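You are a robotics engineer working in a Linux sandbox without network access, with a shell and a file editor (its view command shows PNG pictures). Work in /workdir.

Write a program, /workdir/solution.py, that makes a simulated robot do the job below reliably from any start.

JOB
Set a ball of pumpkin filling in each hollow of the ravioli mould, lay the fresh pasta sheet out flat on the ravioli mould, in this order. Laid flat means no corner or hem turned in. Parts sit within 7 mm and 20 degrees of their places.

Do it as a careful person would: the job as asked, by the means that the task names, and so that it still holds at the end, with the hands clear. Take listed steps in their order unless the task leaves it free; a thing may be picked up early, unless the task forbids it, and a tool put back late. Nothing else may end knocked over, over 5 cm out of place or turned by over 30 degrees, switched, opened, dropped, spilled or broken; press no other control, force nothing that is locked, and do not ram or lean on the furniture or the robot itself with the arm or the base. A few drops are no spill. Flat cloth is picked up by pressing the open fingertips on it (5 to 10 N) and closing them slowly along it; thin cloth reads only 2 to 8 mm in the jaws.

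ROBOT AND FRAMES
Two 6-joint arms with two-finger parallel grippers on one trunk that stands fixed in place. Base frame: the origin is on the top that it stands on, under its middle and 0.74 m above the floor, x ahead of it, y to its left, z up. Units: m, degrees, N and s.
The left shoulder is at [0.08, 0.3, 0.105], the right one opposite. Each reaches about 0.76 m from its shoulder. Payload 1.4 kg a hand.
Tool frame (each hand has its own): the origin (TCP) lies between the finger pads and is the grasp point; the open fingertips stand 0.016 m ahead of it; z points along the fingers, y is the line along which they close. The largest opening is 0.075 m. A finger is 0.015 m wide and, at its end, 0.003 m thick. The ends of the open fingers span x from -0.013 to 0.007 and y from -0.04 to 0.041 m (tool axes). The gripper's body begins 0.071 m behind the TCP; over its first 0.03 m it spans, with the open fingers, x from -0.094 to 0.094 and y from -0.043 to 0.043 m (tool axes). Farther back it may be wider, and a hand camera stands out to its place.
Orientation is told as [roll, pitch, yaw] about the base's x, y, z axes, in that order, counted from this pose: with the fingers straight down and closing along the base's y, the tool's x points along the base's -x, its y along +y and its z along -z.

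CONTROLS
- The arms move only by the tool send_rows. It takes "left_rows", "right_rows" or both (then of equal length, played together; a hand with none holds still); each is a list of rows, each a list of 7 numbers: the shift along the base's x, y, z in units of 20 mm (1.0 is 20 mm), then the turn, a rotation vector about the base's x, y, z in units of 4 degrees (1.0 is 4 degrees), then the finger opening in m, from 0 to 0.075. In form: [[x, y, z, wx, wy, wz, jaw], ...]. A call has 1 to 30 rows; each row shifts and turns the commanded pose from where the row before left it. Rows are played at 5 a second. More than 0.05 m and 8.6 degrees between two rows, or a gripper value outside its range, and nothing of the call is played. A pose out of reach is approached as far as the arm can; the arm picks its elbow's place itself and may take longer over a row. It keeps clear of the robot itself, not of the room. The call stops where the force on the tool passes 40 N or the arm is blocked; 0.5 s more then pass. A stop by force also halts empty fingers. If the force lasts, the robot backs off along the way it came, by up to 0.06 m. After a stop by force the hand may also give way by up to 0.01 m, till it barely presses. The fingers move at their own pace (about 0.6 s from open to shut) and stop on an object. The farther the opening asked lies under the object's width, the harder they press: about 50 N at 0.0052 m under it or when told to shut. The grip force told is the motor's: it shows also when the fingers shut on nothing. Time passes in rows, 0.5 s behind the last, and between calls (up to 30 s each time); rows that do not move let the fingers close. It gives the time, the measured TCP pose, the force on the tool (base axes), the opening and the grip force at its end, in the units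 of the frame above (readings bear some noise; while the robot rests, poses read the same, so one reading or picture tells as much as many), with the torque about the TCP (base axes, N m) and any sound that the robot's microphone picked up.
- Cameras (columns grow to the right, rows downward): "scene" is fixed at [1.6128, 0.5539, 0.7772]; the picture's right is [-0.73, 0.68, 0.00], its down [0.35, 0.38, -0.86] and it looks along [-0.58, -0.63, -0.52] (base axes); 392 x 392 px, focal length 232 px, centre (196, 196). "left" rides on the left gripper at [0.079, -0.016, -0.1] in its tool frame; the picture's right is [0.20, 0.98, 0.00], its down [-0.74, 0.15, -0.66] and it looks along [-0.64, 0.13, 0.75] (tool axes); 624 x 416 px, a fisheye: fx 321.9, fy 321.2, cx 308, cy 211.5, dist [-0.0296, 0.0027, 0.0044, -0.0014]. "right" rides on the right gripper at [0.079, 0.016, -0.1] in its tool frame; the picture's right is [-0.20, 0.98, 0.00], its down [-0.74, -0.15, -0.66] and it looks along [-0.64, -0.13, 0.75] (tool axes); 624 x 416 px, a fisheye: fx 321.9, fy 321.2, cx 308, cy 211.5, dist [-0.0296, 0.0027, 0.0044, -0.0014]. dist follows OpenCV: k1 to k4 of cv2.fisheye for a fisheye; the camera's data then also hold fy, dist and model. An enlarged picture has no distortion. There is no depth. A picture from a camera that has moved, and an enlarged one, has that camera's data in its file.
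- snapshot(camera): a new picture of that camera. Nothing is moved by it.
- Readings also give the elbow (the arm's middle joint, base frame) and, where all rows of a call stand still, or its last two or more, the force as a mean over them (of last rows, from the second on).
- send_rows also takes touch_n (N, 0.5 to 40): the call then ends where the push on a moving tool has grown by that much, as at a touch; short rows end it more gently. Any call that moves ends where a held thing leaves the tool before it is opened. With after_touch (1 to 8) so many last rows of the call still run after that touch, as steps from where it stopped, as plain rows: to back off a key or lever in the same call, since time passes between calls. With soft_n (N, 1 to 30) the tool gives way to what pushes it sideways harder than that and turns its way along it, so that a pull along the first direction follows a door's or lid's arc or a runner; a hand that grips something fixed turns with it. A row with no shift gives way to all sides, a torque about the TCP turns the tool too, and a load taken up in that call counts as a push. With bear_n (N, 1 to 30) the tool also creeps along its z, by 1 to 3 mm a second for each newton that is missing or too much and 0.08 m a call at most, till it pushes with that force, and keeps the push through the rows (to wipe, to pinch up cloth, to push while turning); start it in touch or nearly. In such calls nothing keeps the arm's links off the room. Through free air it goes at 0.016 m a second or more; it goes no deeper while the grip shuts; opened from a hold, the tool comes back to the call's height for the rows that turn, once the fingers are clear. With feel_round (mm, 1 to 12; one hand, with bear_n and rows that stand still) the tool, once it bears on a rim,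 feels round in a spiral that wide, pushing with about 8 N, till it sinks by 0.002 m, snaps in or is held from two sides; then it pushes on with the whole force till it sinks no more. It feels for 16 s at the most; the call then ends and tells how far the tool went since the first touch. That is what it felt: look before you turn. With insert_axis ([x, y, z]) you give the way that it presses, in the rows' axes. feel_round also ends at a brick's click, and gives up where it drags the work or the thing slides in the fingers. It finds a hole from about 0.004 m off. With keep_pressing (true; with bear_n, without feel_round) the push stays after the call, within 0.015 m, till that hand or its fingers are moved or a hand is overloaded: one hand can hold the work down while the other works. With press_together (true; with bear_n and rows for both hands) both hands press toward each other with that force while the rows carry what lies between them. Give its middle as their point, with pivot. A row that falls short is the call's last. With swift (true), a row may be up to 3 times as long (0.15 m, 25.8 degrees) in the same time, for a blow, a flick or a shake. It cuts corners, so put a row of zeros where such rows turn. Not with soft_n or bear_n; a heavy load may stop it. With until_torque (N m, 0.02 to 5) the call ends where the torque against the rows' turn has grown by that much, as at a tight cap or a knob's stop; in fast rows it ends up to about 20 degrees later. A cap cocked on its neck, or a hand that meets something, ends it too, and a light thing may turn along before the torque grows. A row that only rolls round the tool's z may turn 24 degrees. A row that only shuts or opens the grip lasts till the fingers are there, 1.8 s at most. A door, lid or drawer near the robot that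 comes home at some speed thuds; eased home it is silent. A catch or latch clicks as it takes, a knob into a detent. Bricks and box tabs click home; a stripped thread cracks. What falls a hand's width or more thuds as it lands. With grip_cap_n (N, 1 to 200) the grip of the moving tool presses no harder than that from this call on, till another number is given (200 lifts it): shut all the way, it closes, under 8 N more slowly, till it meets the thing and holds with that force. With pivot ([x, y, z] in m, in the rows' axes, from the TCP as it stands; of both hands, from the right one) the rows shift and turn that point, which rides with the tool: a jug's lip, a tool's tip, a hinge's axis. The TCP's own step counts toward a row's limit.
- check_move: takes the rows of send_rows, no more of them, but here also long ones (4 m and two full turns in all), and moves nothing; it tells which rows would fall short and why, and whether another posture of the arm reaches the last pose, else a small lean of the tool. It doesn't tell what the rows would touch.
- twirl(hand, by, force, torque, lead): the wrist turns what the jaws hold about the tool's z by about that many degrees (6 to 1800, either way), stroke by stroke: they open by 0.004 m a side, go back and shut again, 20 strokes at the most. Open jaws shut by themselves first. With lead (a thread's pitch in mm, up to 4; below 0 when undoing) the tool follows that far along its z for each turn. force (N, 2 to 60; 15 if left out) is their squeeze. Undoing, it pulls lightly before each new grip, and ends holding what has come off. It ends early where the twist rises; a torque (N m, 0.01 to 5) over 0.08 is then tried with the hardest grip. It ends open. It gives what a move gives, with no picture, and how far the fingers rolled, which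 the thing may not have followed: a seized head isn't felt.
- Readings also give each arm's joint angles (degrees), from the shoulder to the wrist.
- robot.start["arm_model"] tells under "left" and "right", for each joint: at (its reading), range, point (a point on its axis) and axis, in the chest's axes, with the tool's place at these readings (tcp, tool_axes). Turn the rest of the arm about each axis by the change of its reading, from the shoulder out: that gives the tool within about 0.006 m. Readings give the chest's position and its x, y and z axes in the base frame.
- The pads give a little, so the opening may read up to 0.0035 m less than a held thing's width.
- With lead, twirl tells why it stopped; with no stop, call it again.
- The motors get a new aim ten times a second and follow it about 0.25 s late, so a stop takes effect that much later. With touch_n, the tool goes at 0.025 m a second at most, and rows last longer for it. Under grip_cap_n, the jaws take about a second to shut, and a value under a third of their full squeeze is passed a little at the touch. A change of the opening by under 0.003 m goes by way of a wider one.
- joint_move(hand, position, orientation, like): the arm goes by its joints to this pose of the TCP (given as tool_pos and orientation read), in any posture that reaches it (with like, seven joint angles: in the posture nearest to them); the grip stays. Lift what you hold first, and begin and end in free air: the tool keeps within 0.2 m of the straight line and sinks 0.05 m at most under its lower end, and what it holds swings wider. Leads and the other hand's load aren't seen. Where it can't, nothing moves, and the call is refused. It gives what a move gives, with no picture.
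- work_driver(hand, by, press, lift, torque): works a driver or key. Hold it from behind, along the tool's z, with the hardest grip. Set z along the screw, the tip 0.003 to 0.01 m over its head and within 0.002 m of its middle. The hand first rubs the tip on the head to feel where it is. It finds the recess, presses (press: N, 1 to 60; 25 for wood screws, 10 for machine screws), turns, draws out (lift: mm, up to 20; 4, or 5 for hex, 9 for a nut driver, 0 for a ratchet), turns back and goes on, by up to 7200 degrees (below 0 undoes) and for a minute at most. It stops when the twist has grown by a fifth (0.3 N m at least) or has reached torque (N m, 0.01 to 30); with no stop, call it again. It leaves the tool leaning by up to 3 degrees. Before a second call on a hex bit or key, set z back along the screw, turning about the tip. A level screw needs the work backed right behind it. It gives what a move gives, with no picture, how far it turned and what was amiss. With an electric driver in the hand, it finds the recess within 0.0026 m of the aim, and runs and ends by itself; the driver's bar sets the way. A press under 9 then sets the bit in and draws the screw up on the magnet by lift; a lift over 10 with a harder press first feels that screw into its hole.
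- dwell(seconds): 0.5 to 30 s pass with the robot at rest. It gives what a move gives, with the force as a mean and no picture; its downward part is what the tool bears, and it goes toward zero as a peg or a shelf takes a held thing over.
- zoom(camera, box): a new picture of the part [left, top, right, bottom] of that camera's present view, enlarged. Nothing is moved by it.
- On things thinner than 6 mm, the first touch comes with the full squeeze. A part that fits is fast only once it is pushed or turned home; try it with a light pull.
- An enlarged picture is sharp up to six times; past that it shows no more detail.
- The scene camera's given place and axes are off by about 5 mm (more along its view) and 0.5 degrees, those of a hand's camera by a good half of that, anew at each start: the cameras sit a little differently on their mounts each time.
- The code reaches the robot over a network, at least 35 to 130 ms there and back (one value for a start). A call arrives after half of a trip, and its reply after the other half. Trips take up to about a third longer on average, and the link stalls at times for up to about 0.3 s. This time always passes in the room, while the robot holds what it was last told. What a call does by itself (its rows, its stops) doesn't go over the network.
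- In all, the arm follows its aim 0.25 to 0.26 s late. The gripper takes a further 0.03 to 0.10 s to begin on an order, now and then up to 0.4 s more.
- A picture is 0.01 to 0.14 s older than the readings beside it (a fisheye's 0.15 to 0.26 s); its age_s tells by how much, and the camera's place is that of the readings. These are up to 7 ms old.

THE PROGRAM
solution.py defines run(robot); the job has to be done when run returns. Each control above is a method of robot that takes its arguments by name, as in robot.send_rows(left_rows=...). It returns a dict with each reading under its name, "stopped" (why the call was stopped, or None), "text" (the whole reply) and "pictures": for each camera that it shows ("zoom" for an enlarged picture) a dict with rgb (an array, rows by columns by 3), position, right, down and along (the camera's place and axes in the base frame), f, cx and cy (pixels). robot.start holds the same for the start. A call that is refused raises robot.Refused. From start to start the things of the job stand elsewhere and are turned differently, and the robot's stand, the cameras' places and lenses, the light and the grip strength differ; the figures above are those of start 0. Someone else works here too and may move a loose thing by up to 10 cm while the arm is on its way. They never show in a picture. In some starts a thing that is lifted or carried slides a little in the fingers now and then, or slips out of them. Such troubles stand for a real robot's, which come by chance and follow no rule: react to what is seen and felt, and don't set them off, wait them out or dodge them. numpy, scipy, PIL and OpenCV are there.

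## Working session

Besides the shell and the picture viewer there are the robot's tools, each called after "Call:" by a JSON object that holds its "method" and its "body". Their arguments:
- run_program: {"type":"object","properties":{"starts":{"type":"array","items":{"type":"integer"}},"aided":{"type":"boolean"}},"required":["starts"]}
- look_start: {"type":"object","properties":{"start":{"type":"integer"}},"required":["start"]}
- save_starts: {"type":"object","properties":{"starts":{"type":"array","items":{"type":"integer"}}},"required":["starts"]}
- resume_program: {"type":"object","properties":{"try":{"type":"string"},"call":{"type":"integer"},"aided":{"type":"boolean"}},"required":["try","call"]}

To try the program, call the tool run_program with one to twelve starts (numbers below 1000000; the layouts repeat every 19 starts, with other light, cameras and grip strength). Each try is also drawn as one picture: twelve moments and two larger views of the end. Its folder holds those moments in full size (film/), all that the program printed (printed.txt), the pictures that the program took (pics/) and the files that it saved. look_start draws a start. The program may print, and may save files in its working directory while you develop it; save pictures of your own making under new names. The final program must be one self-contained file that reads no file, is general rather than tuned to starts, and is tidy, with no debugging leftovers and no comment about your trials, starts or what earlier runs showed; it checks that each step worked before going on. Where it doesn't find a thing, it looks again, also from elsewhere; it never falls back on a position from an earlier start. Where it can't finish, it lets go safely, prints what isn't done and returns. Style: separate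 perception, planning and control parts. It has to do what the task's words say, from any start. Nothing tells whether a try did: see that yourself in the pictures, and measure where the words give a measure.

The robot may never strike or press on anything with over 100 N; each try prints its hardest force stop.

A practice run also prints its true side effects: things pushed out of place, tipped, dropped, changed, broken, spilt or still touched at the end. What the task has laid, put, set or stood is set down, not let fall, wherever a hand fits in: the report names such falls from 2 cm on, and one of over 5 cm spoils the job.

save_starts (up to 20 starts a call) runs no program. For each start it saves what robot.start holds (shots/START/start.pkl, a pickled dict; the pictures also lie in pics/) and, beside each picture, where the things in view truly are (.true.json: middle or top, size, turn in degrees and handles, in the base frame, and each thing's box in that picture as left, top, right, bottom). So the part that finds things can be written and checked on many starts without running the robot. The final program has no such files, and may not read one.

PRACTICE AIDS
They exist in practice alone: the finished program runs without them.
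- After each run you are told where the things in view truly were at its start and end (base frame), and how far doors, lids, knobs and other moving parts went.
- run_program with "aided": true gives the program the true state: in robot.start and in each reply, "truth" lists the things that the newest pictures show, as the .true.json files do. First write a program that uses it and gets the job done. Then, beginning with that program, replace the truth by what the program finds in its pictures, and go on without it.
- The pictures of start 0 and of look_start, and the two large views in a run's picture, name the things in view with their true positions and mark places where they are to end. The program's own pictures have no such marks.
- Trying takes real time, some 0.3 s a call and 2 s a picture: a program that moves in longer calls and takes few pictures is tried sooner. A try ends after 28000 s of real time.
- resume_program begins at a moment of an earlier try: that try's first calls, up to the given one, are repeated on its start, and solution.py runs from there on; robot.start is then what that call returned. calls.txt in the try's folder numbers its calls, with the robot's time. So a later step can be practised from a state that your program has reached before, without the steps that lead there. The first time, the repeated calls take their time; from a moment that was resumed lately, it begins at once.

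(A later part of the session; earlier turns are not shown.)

View /workdir/pics/m.png

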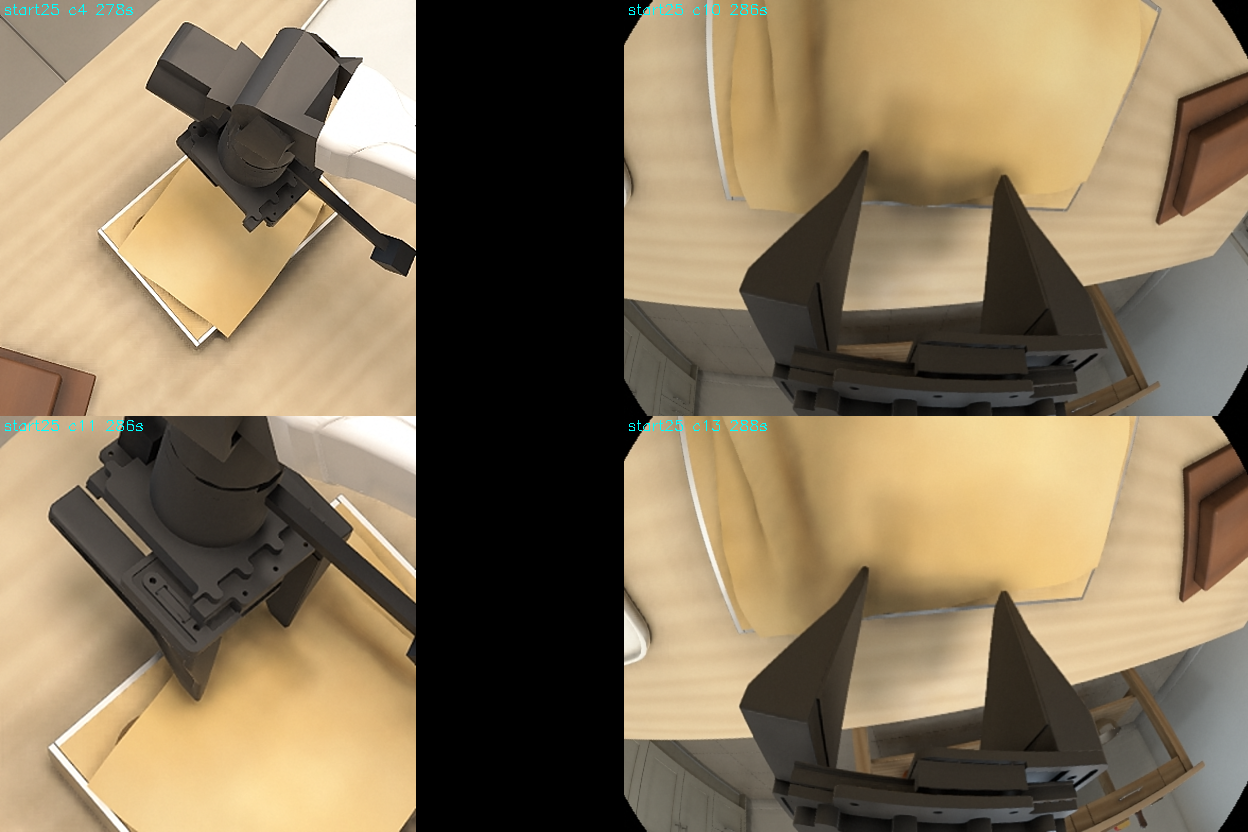

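```bash
cd /workdir; wc -l src/*.py; cat dev/build.sh; cat src/a_common.py src/b_view.py
```

```text
  137 src/a_common.py
  203 src/b_view.py
   84 src/c_ball.py
   87 src/d_mould.py
  184 src/e_sheet.py
   87 src/f_cover.py
  168 src/m_plan.py
  130 src/n_plan_sheet.py
  181 src/p_arm.py
  128 src/q_search.py
  214 src/r_fill.py
  256 src/s_cover.py
   10 src/z_run.py
 1869 total
#!/bin/bash
cd /workdir; cat src/*.py $1 dev/tail.py > solution.py; python3 -c "import ast;ast.parse(open('solution.py').read())"; date
"""Fill a ravioli mould with balls of filling and cover it with the pasta sheet.

Perception finds the things in pictures, planning turns them into hand poses,
control moves the hands and checks each step. Lengths are in metres and angles
in degrees, unless a name or a comment says otherwise.
"""
import contextlib
import copy
import itertools
from dataclasses import dataclass

import cv2
import numpy as np
from scipy import ndimage
from scipy.optimize import least_squares
from scipy.spatial.transform import Rotation

# ------------------------------------------------------------------ sizes

BALL_RADIUS = 0.0152
BALL_HEIGHT = 0.018          # of its middle, on the platter
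SEAT_HEIGHT = 0.021          # of its middle, in a hollow
MOULD_TOP = 0.026
LINING = np.array([0.096, 0.066])          # half sizes of the dough in the mould
HOLLOW_RADIUS = 0.021
HOLLOWS = np.array([[x, y, 0.0] for x in (-0.062, 0.0, 0.062) for y in (-0.031, 0.031)])
MOULD = np.array([0.1, 0.07])
PLATE = np.array([0.115, 0.075])           # the pasta board is a plate with a raised block on it
PLATE_TOP = 0.008
BLOCK = np.array([0.105, 0.047])
BLOCK_TOP = 0.028
SHEET = np.array([0.095, 0.065])
SHEET_THICKNESS = 0.0014
FINGER_REACH = 0.016         # fingertips ahead of the TCP
FINGERTIP = np.array([0.0058, 0.0016, FINGER_REACH])    # its corner that the camera sees, jaws shut
FULL_OPENING = 0.075
CAMERA = np.array([0.079, 0.0, -0.1])       # a hand's camera, in tool axes
CLEAR_SIGHT = np.array([-0.47, 0.0, 0.88])  # the middle of what it sees past the fingers
TABLE_TINT = np.array([0.15, 0.25])         # of the light wood: log of red over green and of green over blue

UP = np.array([0.0, 0.0, 1.0])
FINGERS_DOWN = np.diag([-1.0, 1.0, -1.0])


# --------------------------------------------------------------- geometry

def turn(vector):
    """Rotation matrix of a rotation vector in radians."""
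    return cv2.Rodrigues(np.asarray(vector, float))[0]


def turn_of(rotation):
    """Rotation vector, in radians, of a rotation matrix."""
    return Rotation.from_matrix(rotation).as_rotvec()


def about_z(angle):
    return turn([0.0, 0.0, np.radians(angle)])


def attitude(roll, pitch, yaw):
    """Tool axes for an orientation as the robot tells it."""
    return Rotation.from_euler('xyz', [roll, pitch, yaw], degrees=True).as_matrix() @ FINGERS_DOWN


def heading(vector):
    return float(np.degrees(np.arctan2(vector[1], vector[0])))


def direction(angle):
    return about_z(angle)[:, 0]


def wrap(angle, period=360.0):
    return (angle + period / 2) % period - period / 2


def at_height(point, z):
    return np.array([point[0], point[1], z])


def flat_distance(a, b):
    return float(np.hypot(a[0] - b[0], a[1] - b[1]))


def unit(vectors):
    return vectors / np.linalg.norm(vectors, axis=-1, keepdims=True)


def outside(points, half):
    """How far points lie outside a rectangle round the origin; below zero inside it."""
    beyond = np.abs(np.asarray(points)[..., :2]) - half
    return np.linalg.norm(np.maximum(beyond, 0), axis=-1) + np.minimum(beyond.max(-1), 0)


def grid(half, spacing):
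    """Level points all over a rectangle round the origin."""
    x, y = (np.arange(-int(h / spacing), int(h / spacing) + 1) * spacing for h in half)
    return np.array([[a, b, 0.0] for a in x for b in y])


@dataclass
class Pose:
    """Place and axes of a thing or a tool."""
    p: np.ndarray
    R: np.ndarray

    @property
    def yaw(self):
        return heading(self.R[:, 0])

    def world(self, points):
        return np.asarray(points) @ self.R.T + self.p

    def local(self, points):
        return (np.asarray(points) - self.p) @ self.R

    def nudged(self, step):
        """Shifted by step[:3] and turned by step[3:] (radians) about its own origin."""
        return Pose(self.p + step[:3], turn(step[3:]) @ self.R)

    def slid(self, step):
        """Shifted by step[:2] on its level and turned by step[2] (radians) about the upright."""
        return self.nudged(np.array([step[0], step[1], 0.0, 0.0, 0.0, step[2]]))

    def shifted(self, offset):
        return Pose(self.p + offset, self.R)

    def carrying(self, before, other):
        """Where another pose has come to that rode along while this one came here from before."""
        return Pose(self.world(before.local(other.p)), self.R @ before.R.T @ other.R)

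    def facing(self, yaw):
        """The same pose of a thing that is alike end for end, its x axis nearer to a yaw."""
        return self if abs(wrap(self.yaw - yaw)) <= 90 else Pose(self.p, self.R @ about_z(180))


# ============================================================= PERCEPTION

class View:
    """A picture with the camera that took it."""

    def __init__(self, picture, gains=1.0):
        self.rgb = cv2.GaussianBlur(picture['rgb'] * np.float32(gains), (0, 0), 0.6)
        axes = np.array([picture['right'], picture['down'], picture['along']], float).T
        self.camera = Pose(np.array(picture['position'], float), Rotation.from_matrix(axes).as_matrix())
        self.focal = np.array([picture['f'], picture.get('fy', picture['f'])], float)
        self.centre = np.array([picture['cx'], picture['cy']], float) - 0.5
        self.fisheye = tuple(picture['dist']) if picture.get('model') == 'fisheye' else None
        self.usable = np.ones(self.rgb.shape[:2], np.float32)

    def _bend(self, angle):
        k, square = self.fisheye, angle * angle
        return 1 + square * (k[0] + square * (k[1] + square * (k[2] + square * k[3])))

    def project(self, points):
        c = self.camera.local(points)
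        if self.fisheye is None:
            scale = 1 / np.maximum(c[..., 2], 1e-6)
        else:
            radius = np.hypot(c[..., 0], c[..., 1]) + 1e-12
            angle = np.minimum(np.arctan2(radius, c[..., 2]), 1.4)
            scale = angle * self._bend(angle) / radius
        return self.centre + self.focal * c[..., :2] * scale[..., None]

    def rays(self, pixels):
        xy = (np.asarray(pixels, float) - self.centre) / self.focal
        if self.fisheye is None:
            z = np.ones(xy.shape[:-1])
        else:
            bent = np.linalg.norm(xy, axis=-1) + 1e-12
            angle = bent
            for _ in range(4):
                angle = bent / self._bend(angle)
            z = bent / np.tan(angle)
        return unit(np.concatenate([xy, z[..., None]], -1)) @ self.camera.R.T

    def on_level(self, pixels, z):
        rays = self.rays(pixels)
        reach = (z - self.camera.p[2]) / np.minimum(rays[..., 2], -1e-3)
        return self.camera.p + rays * reach[..., None]

    def middle(self):
        """The point of the table in the middle of the picture."""
        return self.on_level(np.array(self.usable.shape[::-1]) / 2, 0.0)

    def read(self, pixels, image=None):
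        """Values at a 2-D array of pixel places, and whether each can be used."""
        pixels = pixels.astype(np.float32)
        u, v = pixels[..., 0], pixels[..., 1]
        values = cv2.remap(self.rgb if image is None else image, u, v, cv2.INTER_LINEAR)
        return values, cv2.remap(self.usable, u, v, cv2.INTER_LINEAR) > 0.99

    def from_above(self, centre, half, z, cell):
        """The level z round a centre as a map: its points, colours and where it is seen."""
        steps = np.arange(-half, half + cell / 2, cell)
        x, y = np.meshgrid(centre[0] + steps, centre[1] + steps)
        points = np.dstack([x, y, np.full_like(x, z)])
        return (points, *self.read(self.project(points)))

    def without(self, mask):
        """The same view with some pixels left out of use."""
        view = copy.copy(self)
        view.usable = self.usable * ~mask
        return view

    def raised(self, height):
        """The same view from a camera that is in truth so much higher."""
        view = copy.copy(self)
        view.camera = self.camera.shifted(height * UP)
        return view

    def covered_by(self, points):
        """The pixels inside the convex outline of some points."""
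        mask = np.zeros(self.usable.shape, np.uint8)
        pixels = np.round(np.clip(self.project(points), -5000, 5000)).astype(np.int32)
        cv2.fillConvexPoly(mask, cv2.convexHull(pixels), 1)
        return mask > 0


def colour_gains(view):
    """Gains for red, green and blue that take the colour cast out of a view in which the table top prevails."""
    rows, columns = np.indices(view.usable.shape)
    points = view.on_level(np.dstack([columns, rows]), 0.0)
    colours = view.rgb[outside(points - [0.35, 0.0, 0.0], np.array([0.35, 0.6])) < 0]
    colours = colours[colours[:, 1] > 0.7 * np.percentile(colours[:, 1], 90)]
    redder, yellower = -np.median(np.diff(np.log(colours + 4)), 0) - TABLE_TINT
    return np.exp([-redder, 0.0, yellower])


def hand_view(picture, read_tool, tool, opening, mount, gains=1.0):
    """A hand camera's view as from the true tool pose, its mount corrected and the fingers masked."""
    view = View(picture, gains)
    view.camera = Pose(tool.world(read_tool.local(view.camera.p) + mount), tool.R @ read_tool.R.T @ view.camera.R)
    rows, columns = np.indices(view.usable.shape)
    view.usable[np.hypot(columns - view.centre[0], rows - view.centre[1]) > 335] = 0
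    sections = ((0.0175, 0.007, 0.005), (-0.02, 0.013, 0.013), (-0.058, 0.021, 0.027))
    for side in (-1, 1):
        finger = [[x, side * (opening / 2 + y), z] for z, width, thickness in sections
                  for x in (-width, width) for y in (-0.001, thickness)]
        view.usable[view.covered_by(tool.world(finger))] = 0
    view.usable[int(view.project(tool.world([0.02, 0.0, -0.056]))[1]):] = 0
    return view


def fingertip_pixel(view, expected):
    """The topmost point of the dark finger near a pixel, or None where its background is dark too."""
    u, v = np.round(expected).astype(int)
    fine = 4
    window = cv2.resize(view.rgb[v - 22:v + 26, u - 26:u + 27].max(-1), None, fx=fine, fy=fine,
                        interpolation=cv2.INTER_CUBIC)
    dark = np.percentile(window, 3)
    labels, _ = ndimage.label(window < (dark + np.median(window[:16 * fine])) / 2)
    sizes = np.bincount(labels[-1], minlength=2)
    rows, columns = np.nonzero(labels == 1 + sizes[1:].argmax())
    if len(rows) == 0 or rows.min() < 5 * fine:
        return None
    top = rows.min()
    tip = rows < top + 3 * fine
    column = window[:, int(columns[tip].mean())]
    behind, within = column[top - 5 * fine:top - 3 * fine].min(), column[min(top + 4 * fine, len(column) - 1)]
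    if behind < 2 * dark or within > 1.45 * dark or not 13 < tip.sum() / fine ** 2 < 23:
        return None
    return np.array([u - 26 + (columns[tip].mean() + 0.5) / fine - 0.5, v - 22 + top / fine - 0.5])


def mount_error(picture, tool, opening):
    """How far a hand camera is from its given place (tool axes), told by the open fingertips."""
    view = View(picture)
    tips = tool.world([(FINGERTIP + [0, opening / 2, 0]) * [1, side, 1] for side in (-1, 1)])
    seen = [fingertip_pixel(view, pixel) for pixel in view.project(tips)]
    if any(pixel is None for pixel in seen):
        return None
    fit = least_squares(lambda shift: (view.project(tips - tool.R @ shift) - seen).ravel(),
                        np.zeros(3), x_scale=0.001)
    return fit.x if np.abs(fit.fun).max() < 1.2 and np.linalg.norm(fit.x) < 0.02 else None


def find_edges(view, pixels, normals, reach, image=None):
    """Slide each pixel along its normal to the strongest edge within reach.

    With an image, an edge is a rise in it; without, any change of colour.
    Gives the new pixels and each edge's strength.
    """
    steps = np.arange(-reach - 1, reach + 1.25, 0.5)
    values, seen = view.read(pixels[:, None] + steps[None, :, None] * normals[:, None], image)
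    slope = values[:, 3:] - values[:, :-3]
    if image is None:
        slope = np.linalg.norm(slope, axis=-1) / (values[..., 0].max(1, keepdims=True) + 20)
    slope = np.where(seen[:, 3:] & seen[:, :-3], slope, np.nan)
    peak = 1 + np.nan_to_num(slope[:, 1:-1], nan=-1e6).argmax(1)
    before, top, after = (slope[np.arange(len(peak)), peak + k] for k in (-1, 0, 1))
    good = (top >= before) & (top >= after) & (seen.mean(1) > 0.6)
    fraction = np.nan_to_num(0.5 * (after - before) / (2 * top - before - after + 1e-6))
    offset = steps[peak] + 0.75 + 0.5 * np.clip(fraction, -1, 1)
    return pixels + offset[:, None] * normals, np.where(good, top, 0)


def rectangle_outline(half, spacing):
    """Points along a rectangle's sides, with their outward normals."""
    points, normals = [], []
    for axis in (0, 1):
        along = np.arange(spacing / 2, half[1 - axis] - 0.004, spacing)
        for sign in (-1, 1):
            for place in np.r_[-along[::-1], along]:
                point, normal = np.zeros(3), np.zeros(3)
                point[axis], point[1 - axis], normal[axis] = sign * half[axis], place, sign
                points.append(point)
                normals.append(normal)
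    return np.array(points), np.array(normals)


def image_normals(view, points, normals):
    """Pixels of level outline points, and the outline's outward normals in the picture."""
    pixels = view.project(points)
    tangents = unit(view.project(points + 0.001 * np.cross(UP, normals)) - pixels)
    across = tangents[:, ::-1] * [1, -1]
    outward = view.project(points + 0.001 * normals) - pixels
    return pixels, across * np.sign((across * outward).sum(1))[:, None]


def window_mean(values, seen, window):
    """Mean of the seen values in a window round each cell of a map, and the share that is seen."""
    kernel = (window / window.sum()).astype(np.float32)
    share = cv2.filter2D(seen.astype(np.float32), -1, kernel, borderType=cv2.BORDER_CONSTANT)
    total = cv2.filter2D(values * seen, -1, kernel, borderType=cv2.BORDER_CONSTANT)
    return total / np.maximum(share, 1e-3), share


def best_poses(scores, yaws, points, centre, half, least, count):
    """The level poses at the peaks of maps of scores, one map for each yaw; best first."""
    best, best_yaw = scores.max(0), yaws[scores.argmax(0)]
    best[np.abs(points - centre)[..., :2].max(-1) > half] = 0
    poses = []
    while len(poses) < count and best.max() >= least:
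        at = np.unravel_index(best.argmax(), best.shape)
        poses.append(Pose(points[at], about_z(best_yaw[at])))
        best[np.linalg.norm(points - points[at], axis=-1) < 0.025] = 0
    return poses
```

```bash
cd /workdir; cat src/s_cover.py src/z_run.py src/n_plan_sheet.py
```

```text
class Covering:
    """The second step: the sheet onto the filled mould."""

    ROCKS = (1.0, 3.5, -1.5)      # tilts with which both fingertips may come to bear, tried in turn

    def __init__(self, place):
        self.place = place
        self.misses = 0
        self.sheet = self.board = None

    def run(self):
        self.search()
        arm = self.place.arms_for(self.sheet.p, self.place.mould.p)[0]
        for _ in range(14):
            try:
                self.survey(arm)
                if self.board is not None and footing(self.sheet, self.board) < 0.008:
                    self.slide(arm)
                    continue
                chosen, hold = self.choose_hold()
                if chosen is not arm:
                    arm = chosen
                elif self.carry(arm, hold):
                    return
            except Interrupted as reason:
                debug('interrupted', reason)
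                arm.set_down()
                self.place.back_off()
        raise Unfinished('the sheet is not laid on the mould')

    def note(self, sheet, board):
        self.sheet = sheet.facing(heading(self.place.mould.p - sheet.p))
        self.place.mould = self.place.mould.facing(self.sheet.yaw)
        self.board = board

    def search(self):
        found = self.place.search(lambda view: find_sheet(view, view.middle(), 0.3, self.place.mould),
                                  [] if self.sheet is None else [self.sheet.p])
        if found is None:
            raise Unfinished('the sheet was not found')
        self.note(*found)

    def survey(self, arm):
        """Look at the whole sheet and its board with a hand's camera, following it if it was moved."""
        if not arm.pose_errors:
            self.place.survey_mould(arm)
        arm.jaw = 0.0
        for _ in range(4):
            view = self.place.hand_view(arm, self.sheet.world(0.3 * PINCH), 0.13, self.sheet.yaw + 90)
            found = None if view is None else find_sheet(view, self.sheet.p, 0.15, self.place.mould, self.board)
            if found is None:
                debug('sheet not seen')
                self.search()
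                continue
            moved = flat_distance(found[0].p, self.sheet.p)
            self.note(*found)
            debug('sheet', self.sheet.p[:2] * 1000, round(self.sheet.yaw, 1), 'footing', self.board and round(footing(self.sheet, self.board) * 1000), true_sheet(self.place)[:26])
            if moved < 0.06:
                return
        raise Unfinished('the sheet could not be seen from close by')

    def slide(self, arm):
        """Slide the sheet on its board with the shut fingers, towards where its hem can be pinched."""
        for start, shift in strokes(self.sheet, self.board):
            for pose in pressing_poses(arm.kinematics, start, shift):
                way = arm.way_to(pose.shifted(0.026 * UP), onward=[pose, pose.shifted(shift)])
                if way is not None:
                    arm.follow(way)
                    touched = arm.press_down(0.012, 0.05)
                    debug('slide', shift[:2] * 1000, touched, (tips_of(arm.tool) - start) * 1000)
                    if touched:
                        arm.drag(shift)
                    arm.let_up(0.02)
                    return
        raise Unfinished('the hem of the sheet cannot be brought onto the board')

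    def choose_hold(self):
        """An arm and a hold for the draw that keep clear of the robot."""
        mould = self.place.mould
        for arm in self.place.arms_for(self.sheet.p, mould.p):
            self.place.use(arm)
            for hold in holds(arm.kinematics, self.sheet, mould):
                pinch = hold.level(self.sheet.yaw, at_height(self.sheet.world(PINCH), BLOCK_TOP - 0.005))
                draw = [hold.over(mould, ENTRY), *hold.stations(mould), hold.over(mould, STATIONS[-1] + [0.008, 0.0, -0.006])]
                if arm.way_to(pinch.shifted(0.03 * UP), onward=[pinch] + draw):
                    debug('hold', arm.side, hold.side, hold.pitch, [int(hold.rock(mould.yaw, p) or 0) for p in mould.world(STATIONS)])
                    return arm, hold
        raise Unfinished('no hand can draw the sheet onto the mould')

    def rehearse(self, arm, hold):
        """Go over the mould with the empty hand; gives the mould's pose for the draw, or None if it has moved."""
        arm.jaw = 0.0
        tips, moulds = [], []
        for point in SIGHTINGS:
            arm.travel(hold.over(self.place.mould, point), MOULD_TOP + 0.04, 0.02)
            moulds.append(self.place.track_mould(arm.look()))
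            tips.append(tips_of(arm.tool))
            if moulds[-1] is None:
                debug('rehearsal: mould not seen', point)
                return None
        mould = lane(tips, moulds)
        hold.skew = wrap(moulds[1].yaw - mould.yaw)
        debug('lane', mould.p * 1000, round(mould.yaw, 1), 'skew', round(hold.skew, 1), mould.local(tips[0]) * 1000 - moulds[0].local(tips[0]) * 1000)
        return mould if abs(hold.skew) < 9 and flat_distance(mould.local(tips[0]), moulds[0].local(tips[0])) < 0.012 else None

    def carry(self, arm, hold):
        """Pinch the sheet and draw it over the mould; whether it was laid."""
        place = self.place
        mould = self.rehearse(arm, hold)
        place.survey_mould(arm, across=True)
        if mould is None:
            return False
        outlook, seen = arm.aim, place.mould
        keep(place, arm, 'reference', seen)
        gripped = self.pinch(arm, hold)
        if gripped is None:
            return False
        now = self.lay(arm, hold, mould, (gripped - PINCH) * [1, 0, 0])
        return self.centre(arm, hold, now, *(now.carrying(mould, pose) for pose in (outlook, seen)))

    def centre(self, arm, hold, mould, outlook, seen):
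        """Look at the laid sheet from an outlook and stroke it to the middle; whether it lies on the mould."""
        upright = Hold(arm.kinematics, hold.side, 0, hold.skew)
        mould = Pose(at_height(mould.p, MOULD_TOP), mould.R)
        slack, before, way = 0.001, None, None      # slack: the part of a stroke that the sheet does not follow
        for strokes_left in range(8, -1, -1):
            arm.jaw = 0.0
            arm.travel(arm.kinematics.leaned(outlook) or outlook)
            sheet, amiss = sheet_on_mould(arm.look(), seen)
            keep(self.place, arm, 'laid', seen)
            debug('laid', sheet.p[:2] * 1000, round(sheet.yaw), round(amiss * 1e6), true_sheet(self.place, True), true_balls(self.place))
            near = np.linalg.norm(sheet.p) < (0.0035 if strokes_left > 5 else 0.0045)
            if near and abs(sheet.yaw) < 12 or not strokes_left:
                break
            if before is not None:
                slack = np.clip(slack - 0.6 * np.clip(sheet.p @ way, before @ way, 0.006), -0.002, 0.008)
            start, shift, angle, arm.jaw = centring_stroke(sheet)
            before, way = sheet.p, unit(shift)
            try:
                arm.travel(upright.over(mould, start + 0.024 * UP), MOULD_TOP + 0.04)
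                if arm.press_down(0.015, 0.04, 0.005, 9):
                    debug('nudge', start * 1000, shift * 1000, round(angle), round(slack * 1000, 1), mould.local(tips_of(arm.tool)) * 1000, arm.force)
                    arm.drag(mould.R @ (shift + slack * way), angle)
                    debug('nudged', mould.local(tips_of(arm.tool)) * 1000, arm.force)
                arm.let_up(0.025)
            except Interrupted as reason:
                debug('nudge interrupted', reason)
                self.place.back_off()
        if np.linalg.norm(sheet.p) > 0.007 or abs(sheet.yaw) > 20 or amiss > 600e-6:
            raise Unfinished('the sheet does not lie flat on the middle of the mould')
        return True

    def lay(self, arm, hold, mould, offset):
        """Take the pinched sheet beside the mould, draw it over that and let it go; gives the mould's last pose."""
        for _ in range(4):
            try:
                self.draw(arm, [hold.at(hold.yaw_of(arm.aim), at_height(tips_of(arm.aim), max(tips_of(arm.aim)[2], 0.09))),
                                hold.over(mould, ENTRY + offset)])
                debug('entry', true_sheet(self.place, True), round(arm.opening * 1000, 1))
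                moved = self.moved_mould(arm, hold, mould)
                if moved is not None:
                    mould = moved
                    continue
                path = hold.stations(mould, offset)
                debug('rocks', [int(hold.rock(mould.yaw + hold.skew, mould.world(p), -l) or 0) for p, l in zip(STATIONS, HEAD_LIFTS)])
                self.draw(arm, path)
                arm.settle(path[-1].p)
                break
            except Interrupted as reason:
                debug('draw interrupted', reason, arm.opening)
                if not self.holds(arm):
                    raise
        else:
            raise Unfinished('the sheet could not be drawn over the mould')
        debug('end', (mould.local(tips_of(arm.tool)) - offset) * 1000, round(arm.opening * 1000, 1))
        arm.look()
        arm.set_jaws(*np.linspace(0, PINCH_OPENING + 0.006, 6)[1:])
        arm.look()
        arm.rise(0.09, 0.01)
        return mould

    @staticmethod
    def moved_mould(arm, hold, mould):
        """The mould's new pose for the draw, if it is seen to have been moved."""
        seen = find_mould(arm.look(), mould.p, 0.15, least=0.4)
        if seen is None:
            debug('   mould not seen at entry')
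            return None
        tips = tips_of(arm.tool)
        now = Pose(at_height(tips + about_z(-hold.skew) @ (seen.p - tips), mould.p[2]),
                   about_z(seen.facing(mould.yaw).yaw - hold.skew))
        debug('   mould at entry', mould.local(now.p) * 1000, round(wrap(now.yaw - mould.yaw), 1))
        return now if flat_distance(now.p, mould.p) > 0.015 or abs(wrap(now.yaw - mould.yaw)) > 6 else None

    @staticmethod
    def holds(arm):
        return arm.jaw == 0 and arm.opening > 0.0011

    @staticmethod
    def draw(arm, stations):
        path = [arm.aim]
        for station in stations:
            path += arm.kinematics.line(path[-1], station, 0.008)
        arm.follow(path[1:])

    def see_hem(self, view, spread):
        """Place the sheet anew from a view close to its hem; whether it is still about where it was."""
        view = view.without(view.covered_by(self.place.mould.world(grid(MOULD, 0.005))))
        supports = supports_of(self.board, self.place.mould)
        sheet, support, _ = fit_sheet(view, dough_image(view), self.sheet, supports, self.sheet.world(PINCH), spread)
        debug('   hem', self.sheet.local(sheet.p) * 1000, round(sheet.yaw - self.sheet.yaw, 1), round(support, 2))
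        if support < 0.3:
            return False
        if self.board is not None:
            self.board = sheet.carrying(self.sheet, self.board)
        self.sheet = sheet
        return True

    def pinch(self, arm, hold):
        """Press the open fingers on the hem and shut them; gives the point of the sheet that is held, or None."""
        def stand():
            spot = drape(self.sheet.world([PINCH]), supports_of(self.board, self.place.mould))[0]
            return hold.rocked(self.sheet.yaw, spot, self.ROCKS[self.misses % len(self.ROCKS)])

        arm.jaw = PINCH_OPENING
        arm.travel(stand().shifted(0.028 * UP), 0.08)
        if not self.see_hem(arm.look(), 0.01):
            return None
        for _ in range(3):
            arm.line(stand().shifted(0.022 * UP), 0.01)
            if not arm.press_down(0.01, 0.048):
                return None
            sunk = stand().p[2] - arm.tool.p[2]
            view = arm.look().raised(sunk)
            keep(self.place, arm, 'touch', self.sheet, self.board, sunk)
            if not self.see_hem(view, 0.0003):
                return None
            gripped = self.sheet.local(tips_of(arm.tool))
            debug('touch', round(sunk * 1000, 1), gripped * 1000, round(wrap(heading(arm.tool.R[:, 1]) - self.sheet.yaw, 180), 1))
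            if abs(gripped[0] - PINCH[0]) < 0.005 and abs(gripped[1]) < 0.007:
                break
            arm.let_up(0.012)
        with contextlib.suppress(Interrupted):      # a fold that gives way feels like a loss
            arm.set_jaws(*np.linspace(PINCH_OPENING, 0, 9)[1:], grip_cap_n=200)
        arm.set_jaws(0.0)
        arm.shift(0.022 * UP, 0.006)
        arm.look()
        debug('pinched', round(arm.opening * 1000, 1))
        if self.holds(arm):
            return gripped
        self.misses += 1
        arm.shift(-0.01 * UP, 0.006)
        arm.set_jaws(0.015, 0.03, PINCH_OPENING)
        return None


def run(robot):
    place = Workplace(robot)
    try:
        Filling(place).run()
        Covering(place).run()
    except (Unfinished, Interrupted) as reason:
        print('Not done:', reason)
    place.withdraw()


# The sheet is pinched at the middle of a short hem and drawn lengthwise onto the mould.
# Its pose and the mould's are taken with their x axes pointing the way of that draw.

PINCH_OPENING = 0.034
PINCH = np.array([SHEET[0] - 0.029, 0.0, 0.0])      # the middle between the fingers, on the sheet
FOOTING = PINCH + np.array([[0.023, 0.0, 0.0], [-0.023, 0.0, 0.0]])
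# Stations of the fingertips, from the middle of the mould's top. At the entry the sheet hangs free beside the mould,
# whose edge then brushes its tail back.
ENTRY = np.array([-0.15, 0.0, 0.142])
STATIONS = np.array([[-0.13, 0.0, 0.124], [-0.052, 0.0, 0.12], [-0.013, 0.0, 0.098], [0.019, 0.0, 0.072],
                     [0.04, 0.0, 0.05], [0.051, 0.0, 0.03], [0.057, 0.0, 0.013]])
HEAD_LIFTS = (0, 15, 28, 28, 28, 24, 12)      # tilts there that keep the hem's corners off the balls
SIGHTINGS = np.array([[-0.06, 0.0, 0.028], [0.06, 0.0, 0.028]])      # where the empty hand measures that way


@dataclass
class Hold:
    """How the hand holds the sheet: the side to which its camera stands, and its pitch."""
    kinematics: Kinematics
    side: int
    pitch: float
    skew: float = 0.0        # how much more yaw its camera sees in things than the way of the hand bears out

    def level(self, yaw, point):
        """The pose with both fingertips level at a point, on a sheet of some yaw."""
        return tips_at(point, attitude(0, self.pitch, yaw + 90 * self.side))

    def yaw_of(self, pose):
        """The yaw of the sheet that a hand holds in a pose."""
        return heading(pose.R[:, 1]) - 90 - 90 * self.side

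    def rock(self, yaw, point, wanted=0):
        """The turn about the pinched fold, nearest to the one wanted, by which the arm reaches a point; or None."""
        outward = np.sign(direction(yaw) @ (self.kinematics.base - point))
        angles = sorted({wanted, *range(min(wanted, 0), 0, 4), *(outward * np.arange(0, 37, 4))},
                        key=lambda angle: abs(angle - wanted))
        return next((angle for angle in angles if self.kinematics.reaches(self.rocked(yaw, point, angle), 3)), None)

    def rocked(self, yaw, point, angle):
        """The level pose turned about the fold; above zero, the finger nearer to the hem is the lower one."""
        return tips_at(point, turn(direction(yaw + 90) * np.radians(angle)) @ self.level(yaw, point).R)

    def at(self, yaw, point, lift=0):
        angle = self.rock(yaw, point, -lift)
        if angle is not None:
            return self.rocked(yaw, point, angle)
        return self.kinematics.leaned(self.level(yaw, point)) or self.level(yaw, point)

    def over(self, mould, point, lift=0):
        return self.at(mould.yaw + self.skew, mould.world(point), lift)

    def stations(self, mould, offset=0.0):
        return [self.over(mould, point + offset, lift) for point, lift in zip(STATIONS, HEAD_LIFTS)]


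def lane(tips, moulds):
    """The mould's pose as the fingertips' readings have it, from how it was seen with them at two places."""
    first, last = (mould.local(point) for mould, point in zip(moulds, tips))
    axes = about_z(heading(tips[1] - tips[0]) - heading(last - first))
    return Pose(tips[1] - axes @ last, axes)


def holds(kinematics, sheet, mould):
    """Holds with which an arm can pinch the sheet and draw it over the mould, the most upright first."""
    spot = at_height(sheet.world(PINCH), BLOCK_TOP)
    spot += 0.01 * direction(kinematics.azimuth(spot))
    found = []
    for hold in (Hold(kinematics, side, pitch) for side in (-1, 1) for pitch in pitches()):
        if all(kinematics.reaches(hold.level(sheet.yaw, spot + z * UP)) for z in (0.03, -0.01)):
            rocks = [hold.rock(mould.yaw, point) for point in mould.world([ENTRY, STATIONS[1], STATIONS[-1]])]
            if None not in rocks:
                found.append((abs(hold.pitch) + 0.7 * np.abs(rocks).max(), hold))
    return [hold for _, hold in sorted(found, key=lambda entry: entry[0])]


def footing(sheet, board, shifts=np.zeros(3)):
    """How far inside the block's top both pinching fingers stand, with the sheet shifted."""
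    block = Support(board, BLOCK)
    return -np.max([block.overhang(foot + shifts) for foot in sheet.world(FOOTING)], 0)


def strokes(sheet, board):
    """Ways of a fingertip on the sheet that slide its hem onto the block, as (start, shift); best first.

    The finger presses near the edge that leads, as cloth can be pulled but not pushed.
    """
    shifts = grid([0.16, 0.16], 0.004)
    shift = shifts[np.argmin(np.linalg.norm(shifts, axis=1) + (footing(sheet, board, shifts) < 0.017))]
    way = unit(shift)
    block = Support(board, BLOCK)
    places = grid(SHEET - 0.012, 0.005)
    spots = at_height(sheet.p, BLOCK_TOP + SHEET_THICKNESS) + places @ sheet.R.T
    along = way @ sheet.R
    ahead = np.min((SHEET - places[:, :2] * np.sign(along[:2])) / (np.abs(along[:2]) + 1e-6), 1)
    aside = np.abs(np.cross(spots - sheet.world(0.25 * PINCH), way)[:, 2])
    lengths = np.linspace(0, min(np.linalg.norm(shift), 0.05), 11)
    on_block = np.array([block.overhang(spots + length * way) < -0.011 for length in lengths])
    room = lengths[np.maximum(np.cumprod(on_block, 0).sum(0) - 1, 0)]
    cost = ahead + 0.6 * aside + 1.5 * (lengths[-1] - room)
    for index in sorted(np.nonzero(room > 0.3 * lengths[-1])[0], key=cost.__getitem__)[:60:6]:
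        yield spots[index], room[index] * way


def pressing_poses(kinematics, start, shift):
    """Poses of the shut fingers on a point from which they can make a stroke, the most upright first."""
    far = max(start, start + shift, key=kinematics.radius) + 0.025 * UP
    far += 0.008 * direction(kinematics.azimuth(far))
    asides = (0, 45, -45, 90, -90) if kinematics.radius(far) < 0.53 else (70, -70, 90, -90)
    for aside in asides:
        pose = kinematics.leaned(tips_at(far, attitude(0, 0, kinematics.azimuth(far) + aside)))
        if pose is not None and pose.R[2, 2] < -0.68:
            yield tips_at(start, pose.R)


def centring_stroke(sheet):
    """A stroke that draws a laid sheet to the middle of the mould: (start, shift, turn, opening).

    The fingertips keep between the hollows and near the edge that leads; drawing sideways, they stand apart
    and so govern the sheet's turn as well. All is told in the mould's axes.
    """
    x, y, _ = shift = np.clip(-sheet.p, -0.022, 0.022)
    if abs(x) > abs(y) and (abs(sheet.yaw) < 9 or abs(x) > 0.01):
        return np.array([np.sign(x) * (LAID[0] - 0.018 - abs(x)), 0.0, 0.0]), shift * [1, 0, 0], 0.0, 0.0
    angle = -np.clip(sheet.yaw, -10, 10) * (abs(sheet.yaw) > 5)
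    start = np.array([0.0, np.copysign(LAID[1] - 0.022 - abs(y), y), 0.0])
    shift += about_z(angle) @ start - start
    shift[0] = np.clip(shift[0], -0.012, 0.012)
    return start - [shift[0] / 2, 0.0, 0.0], shift, angle, 0.059
```

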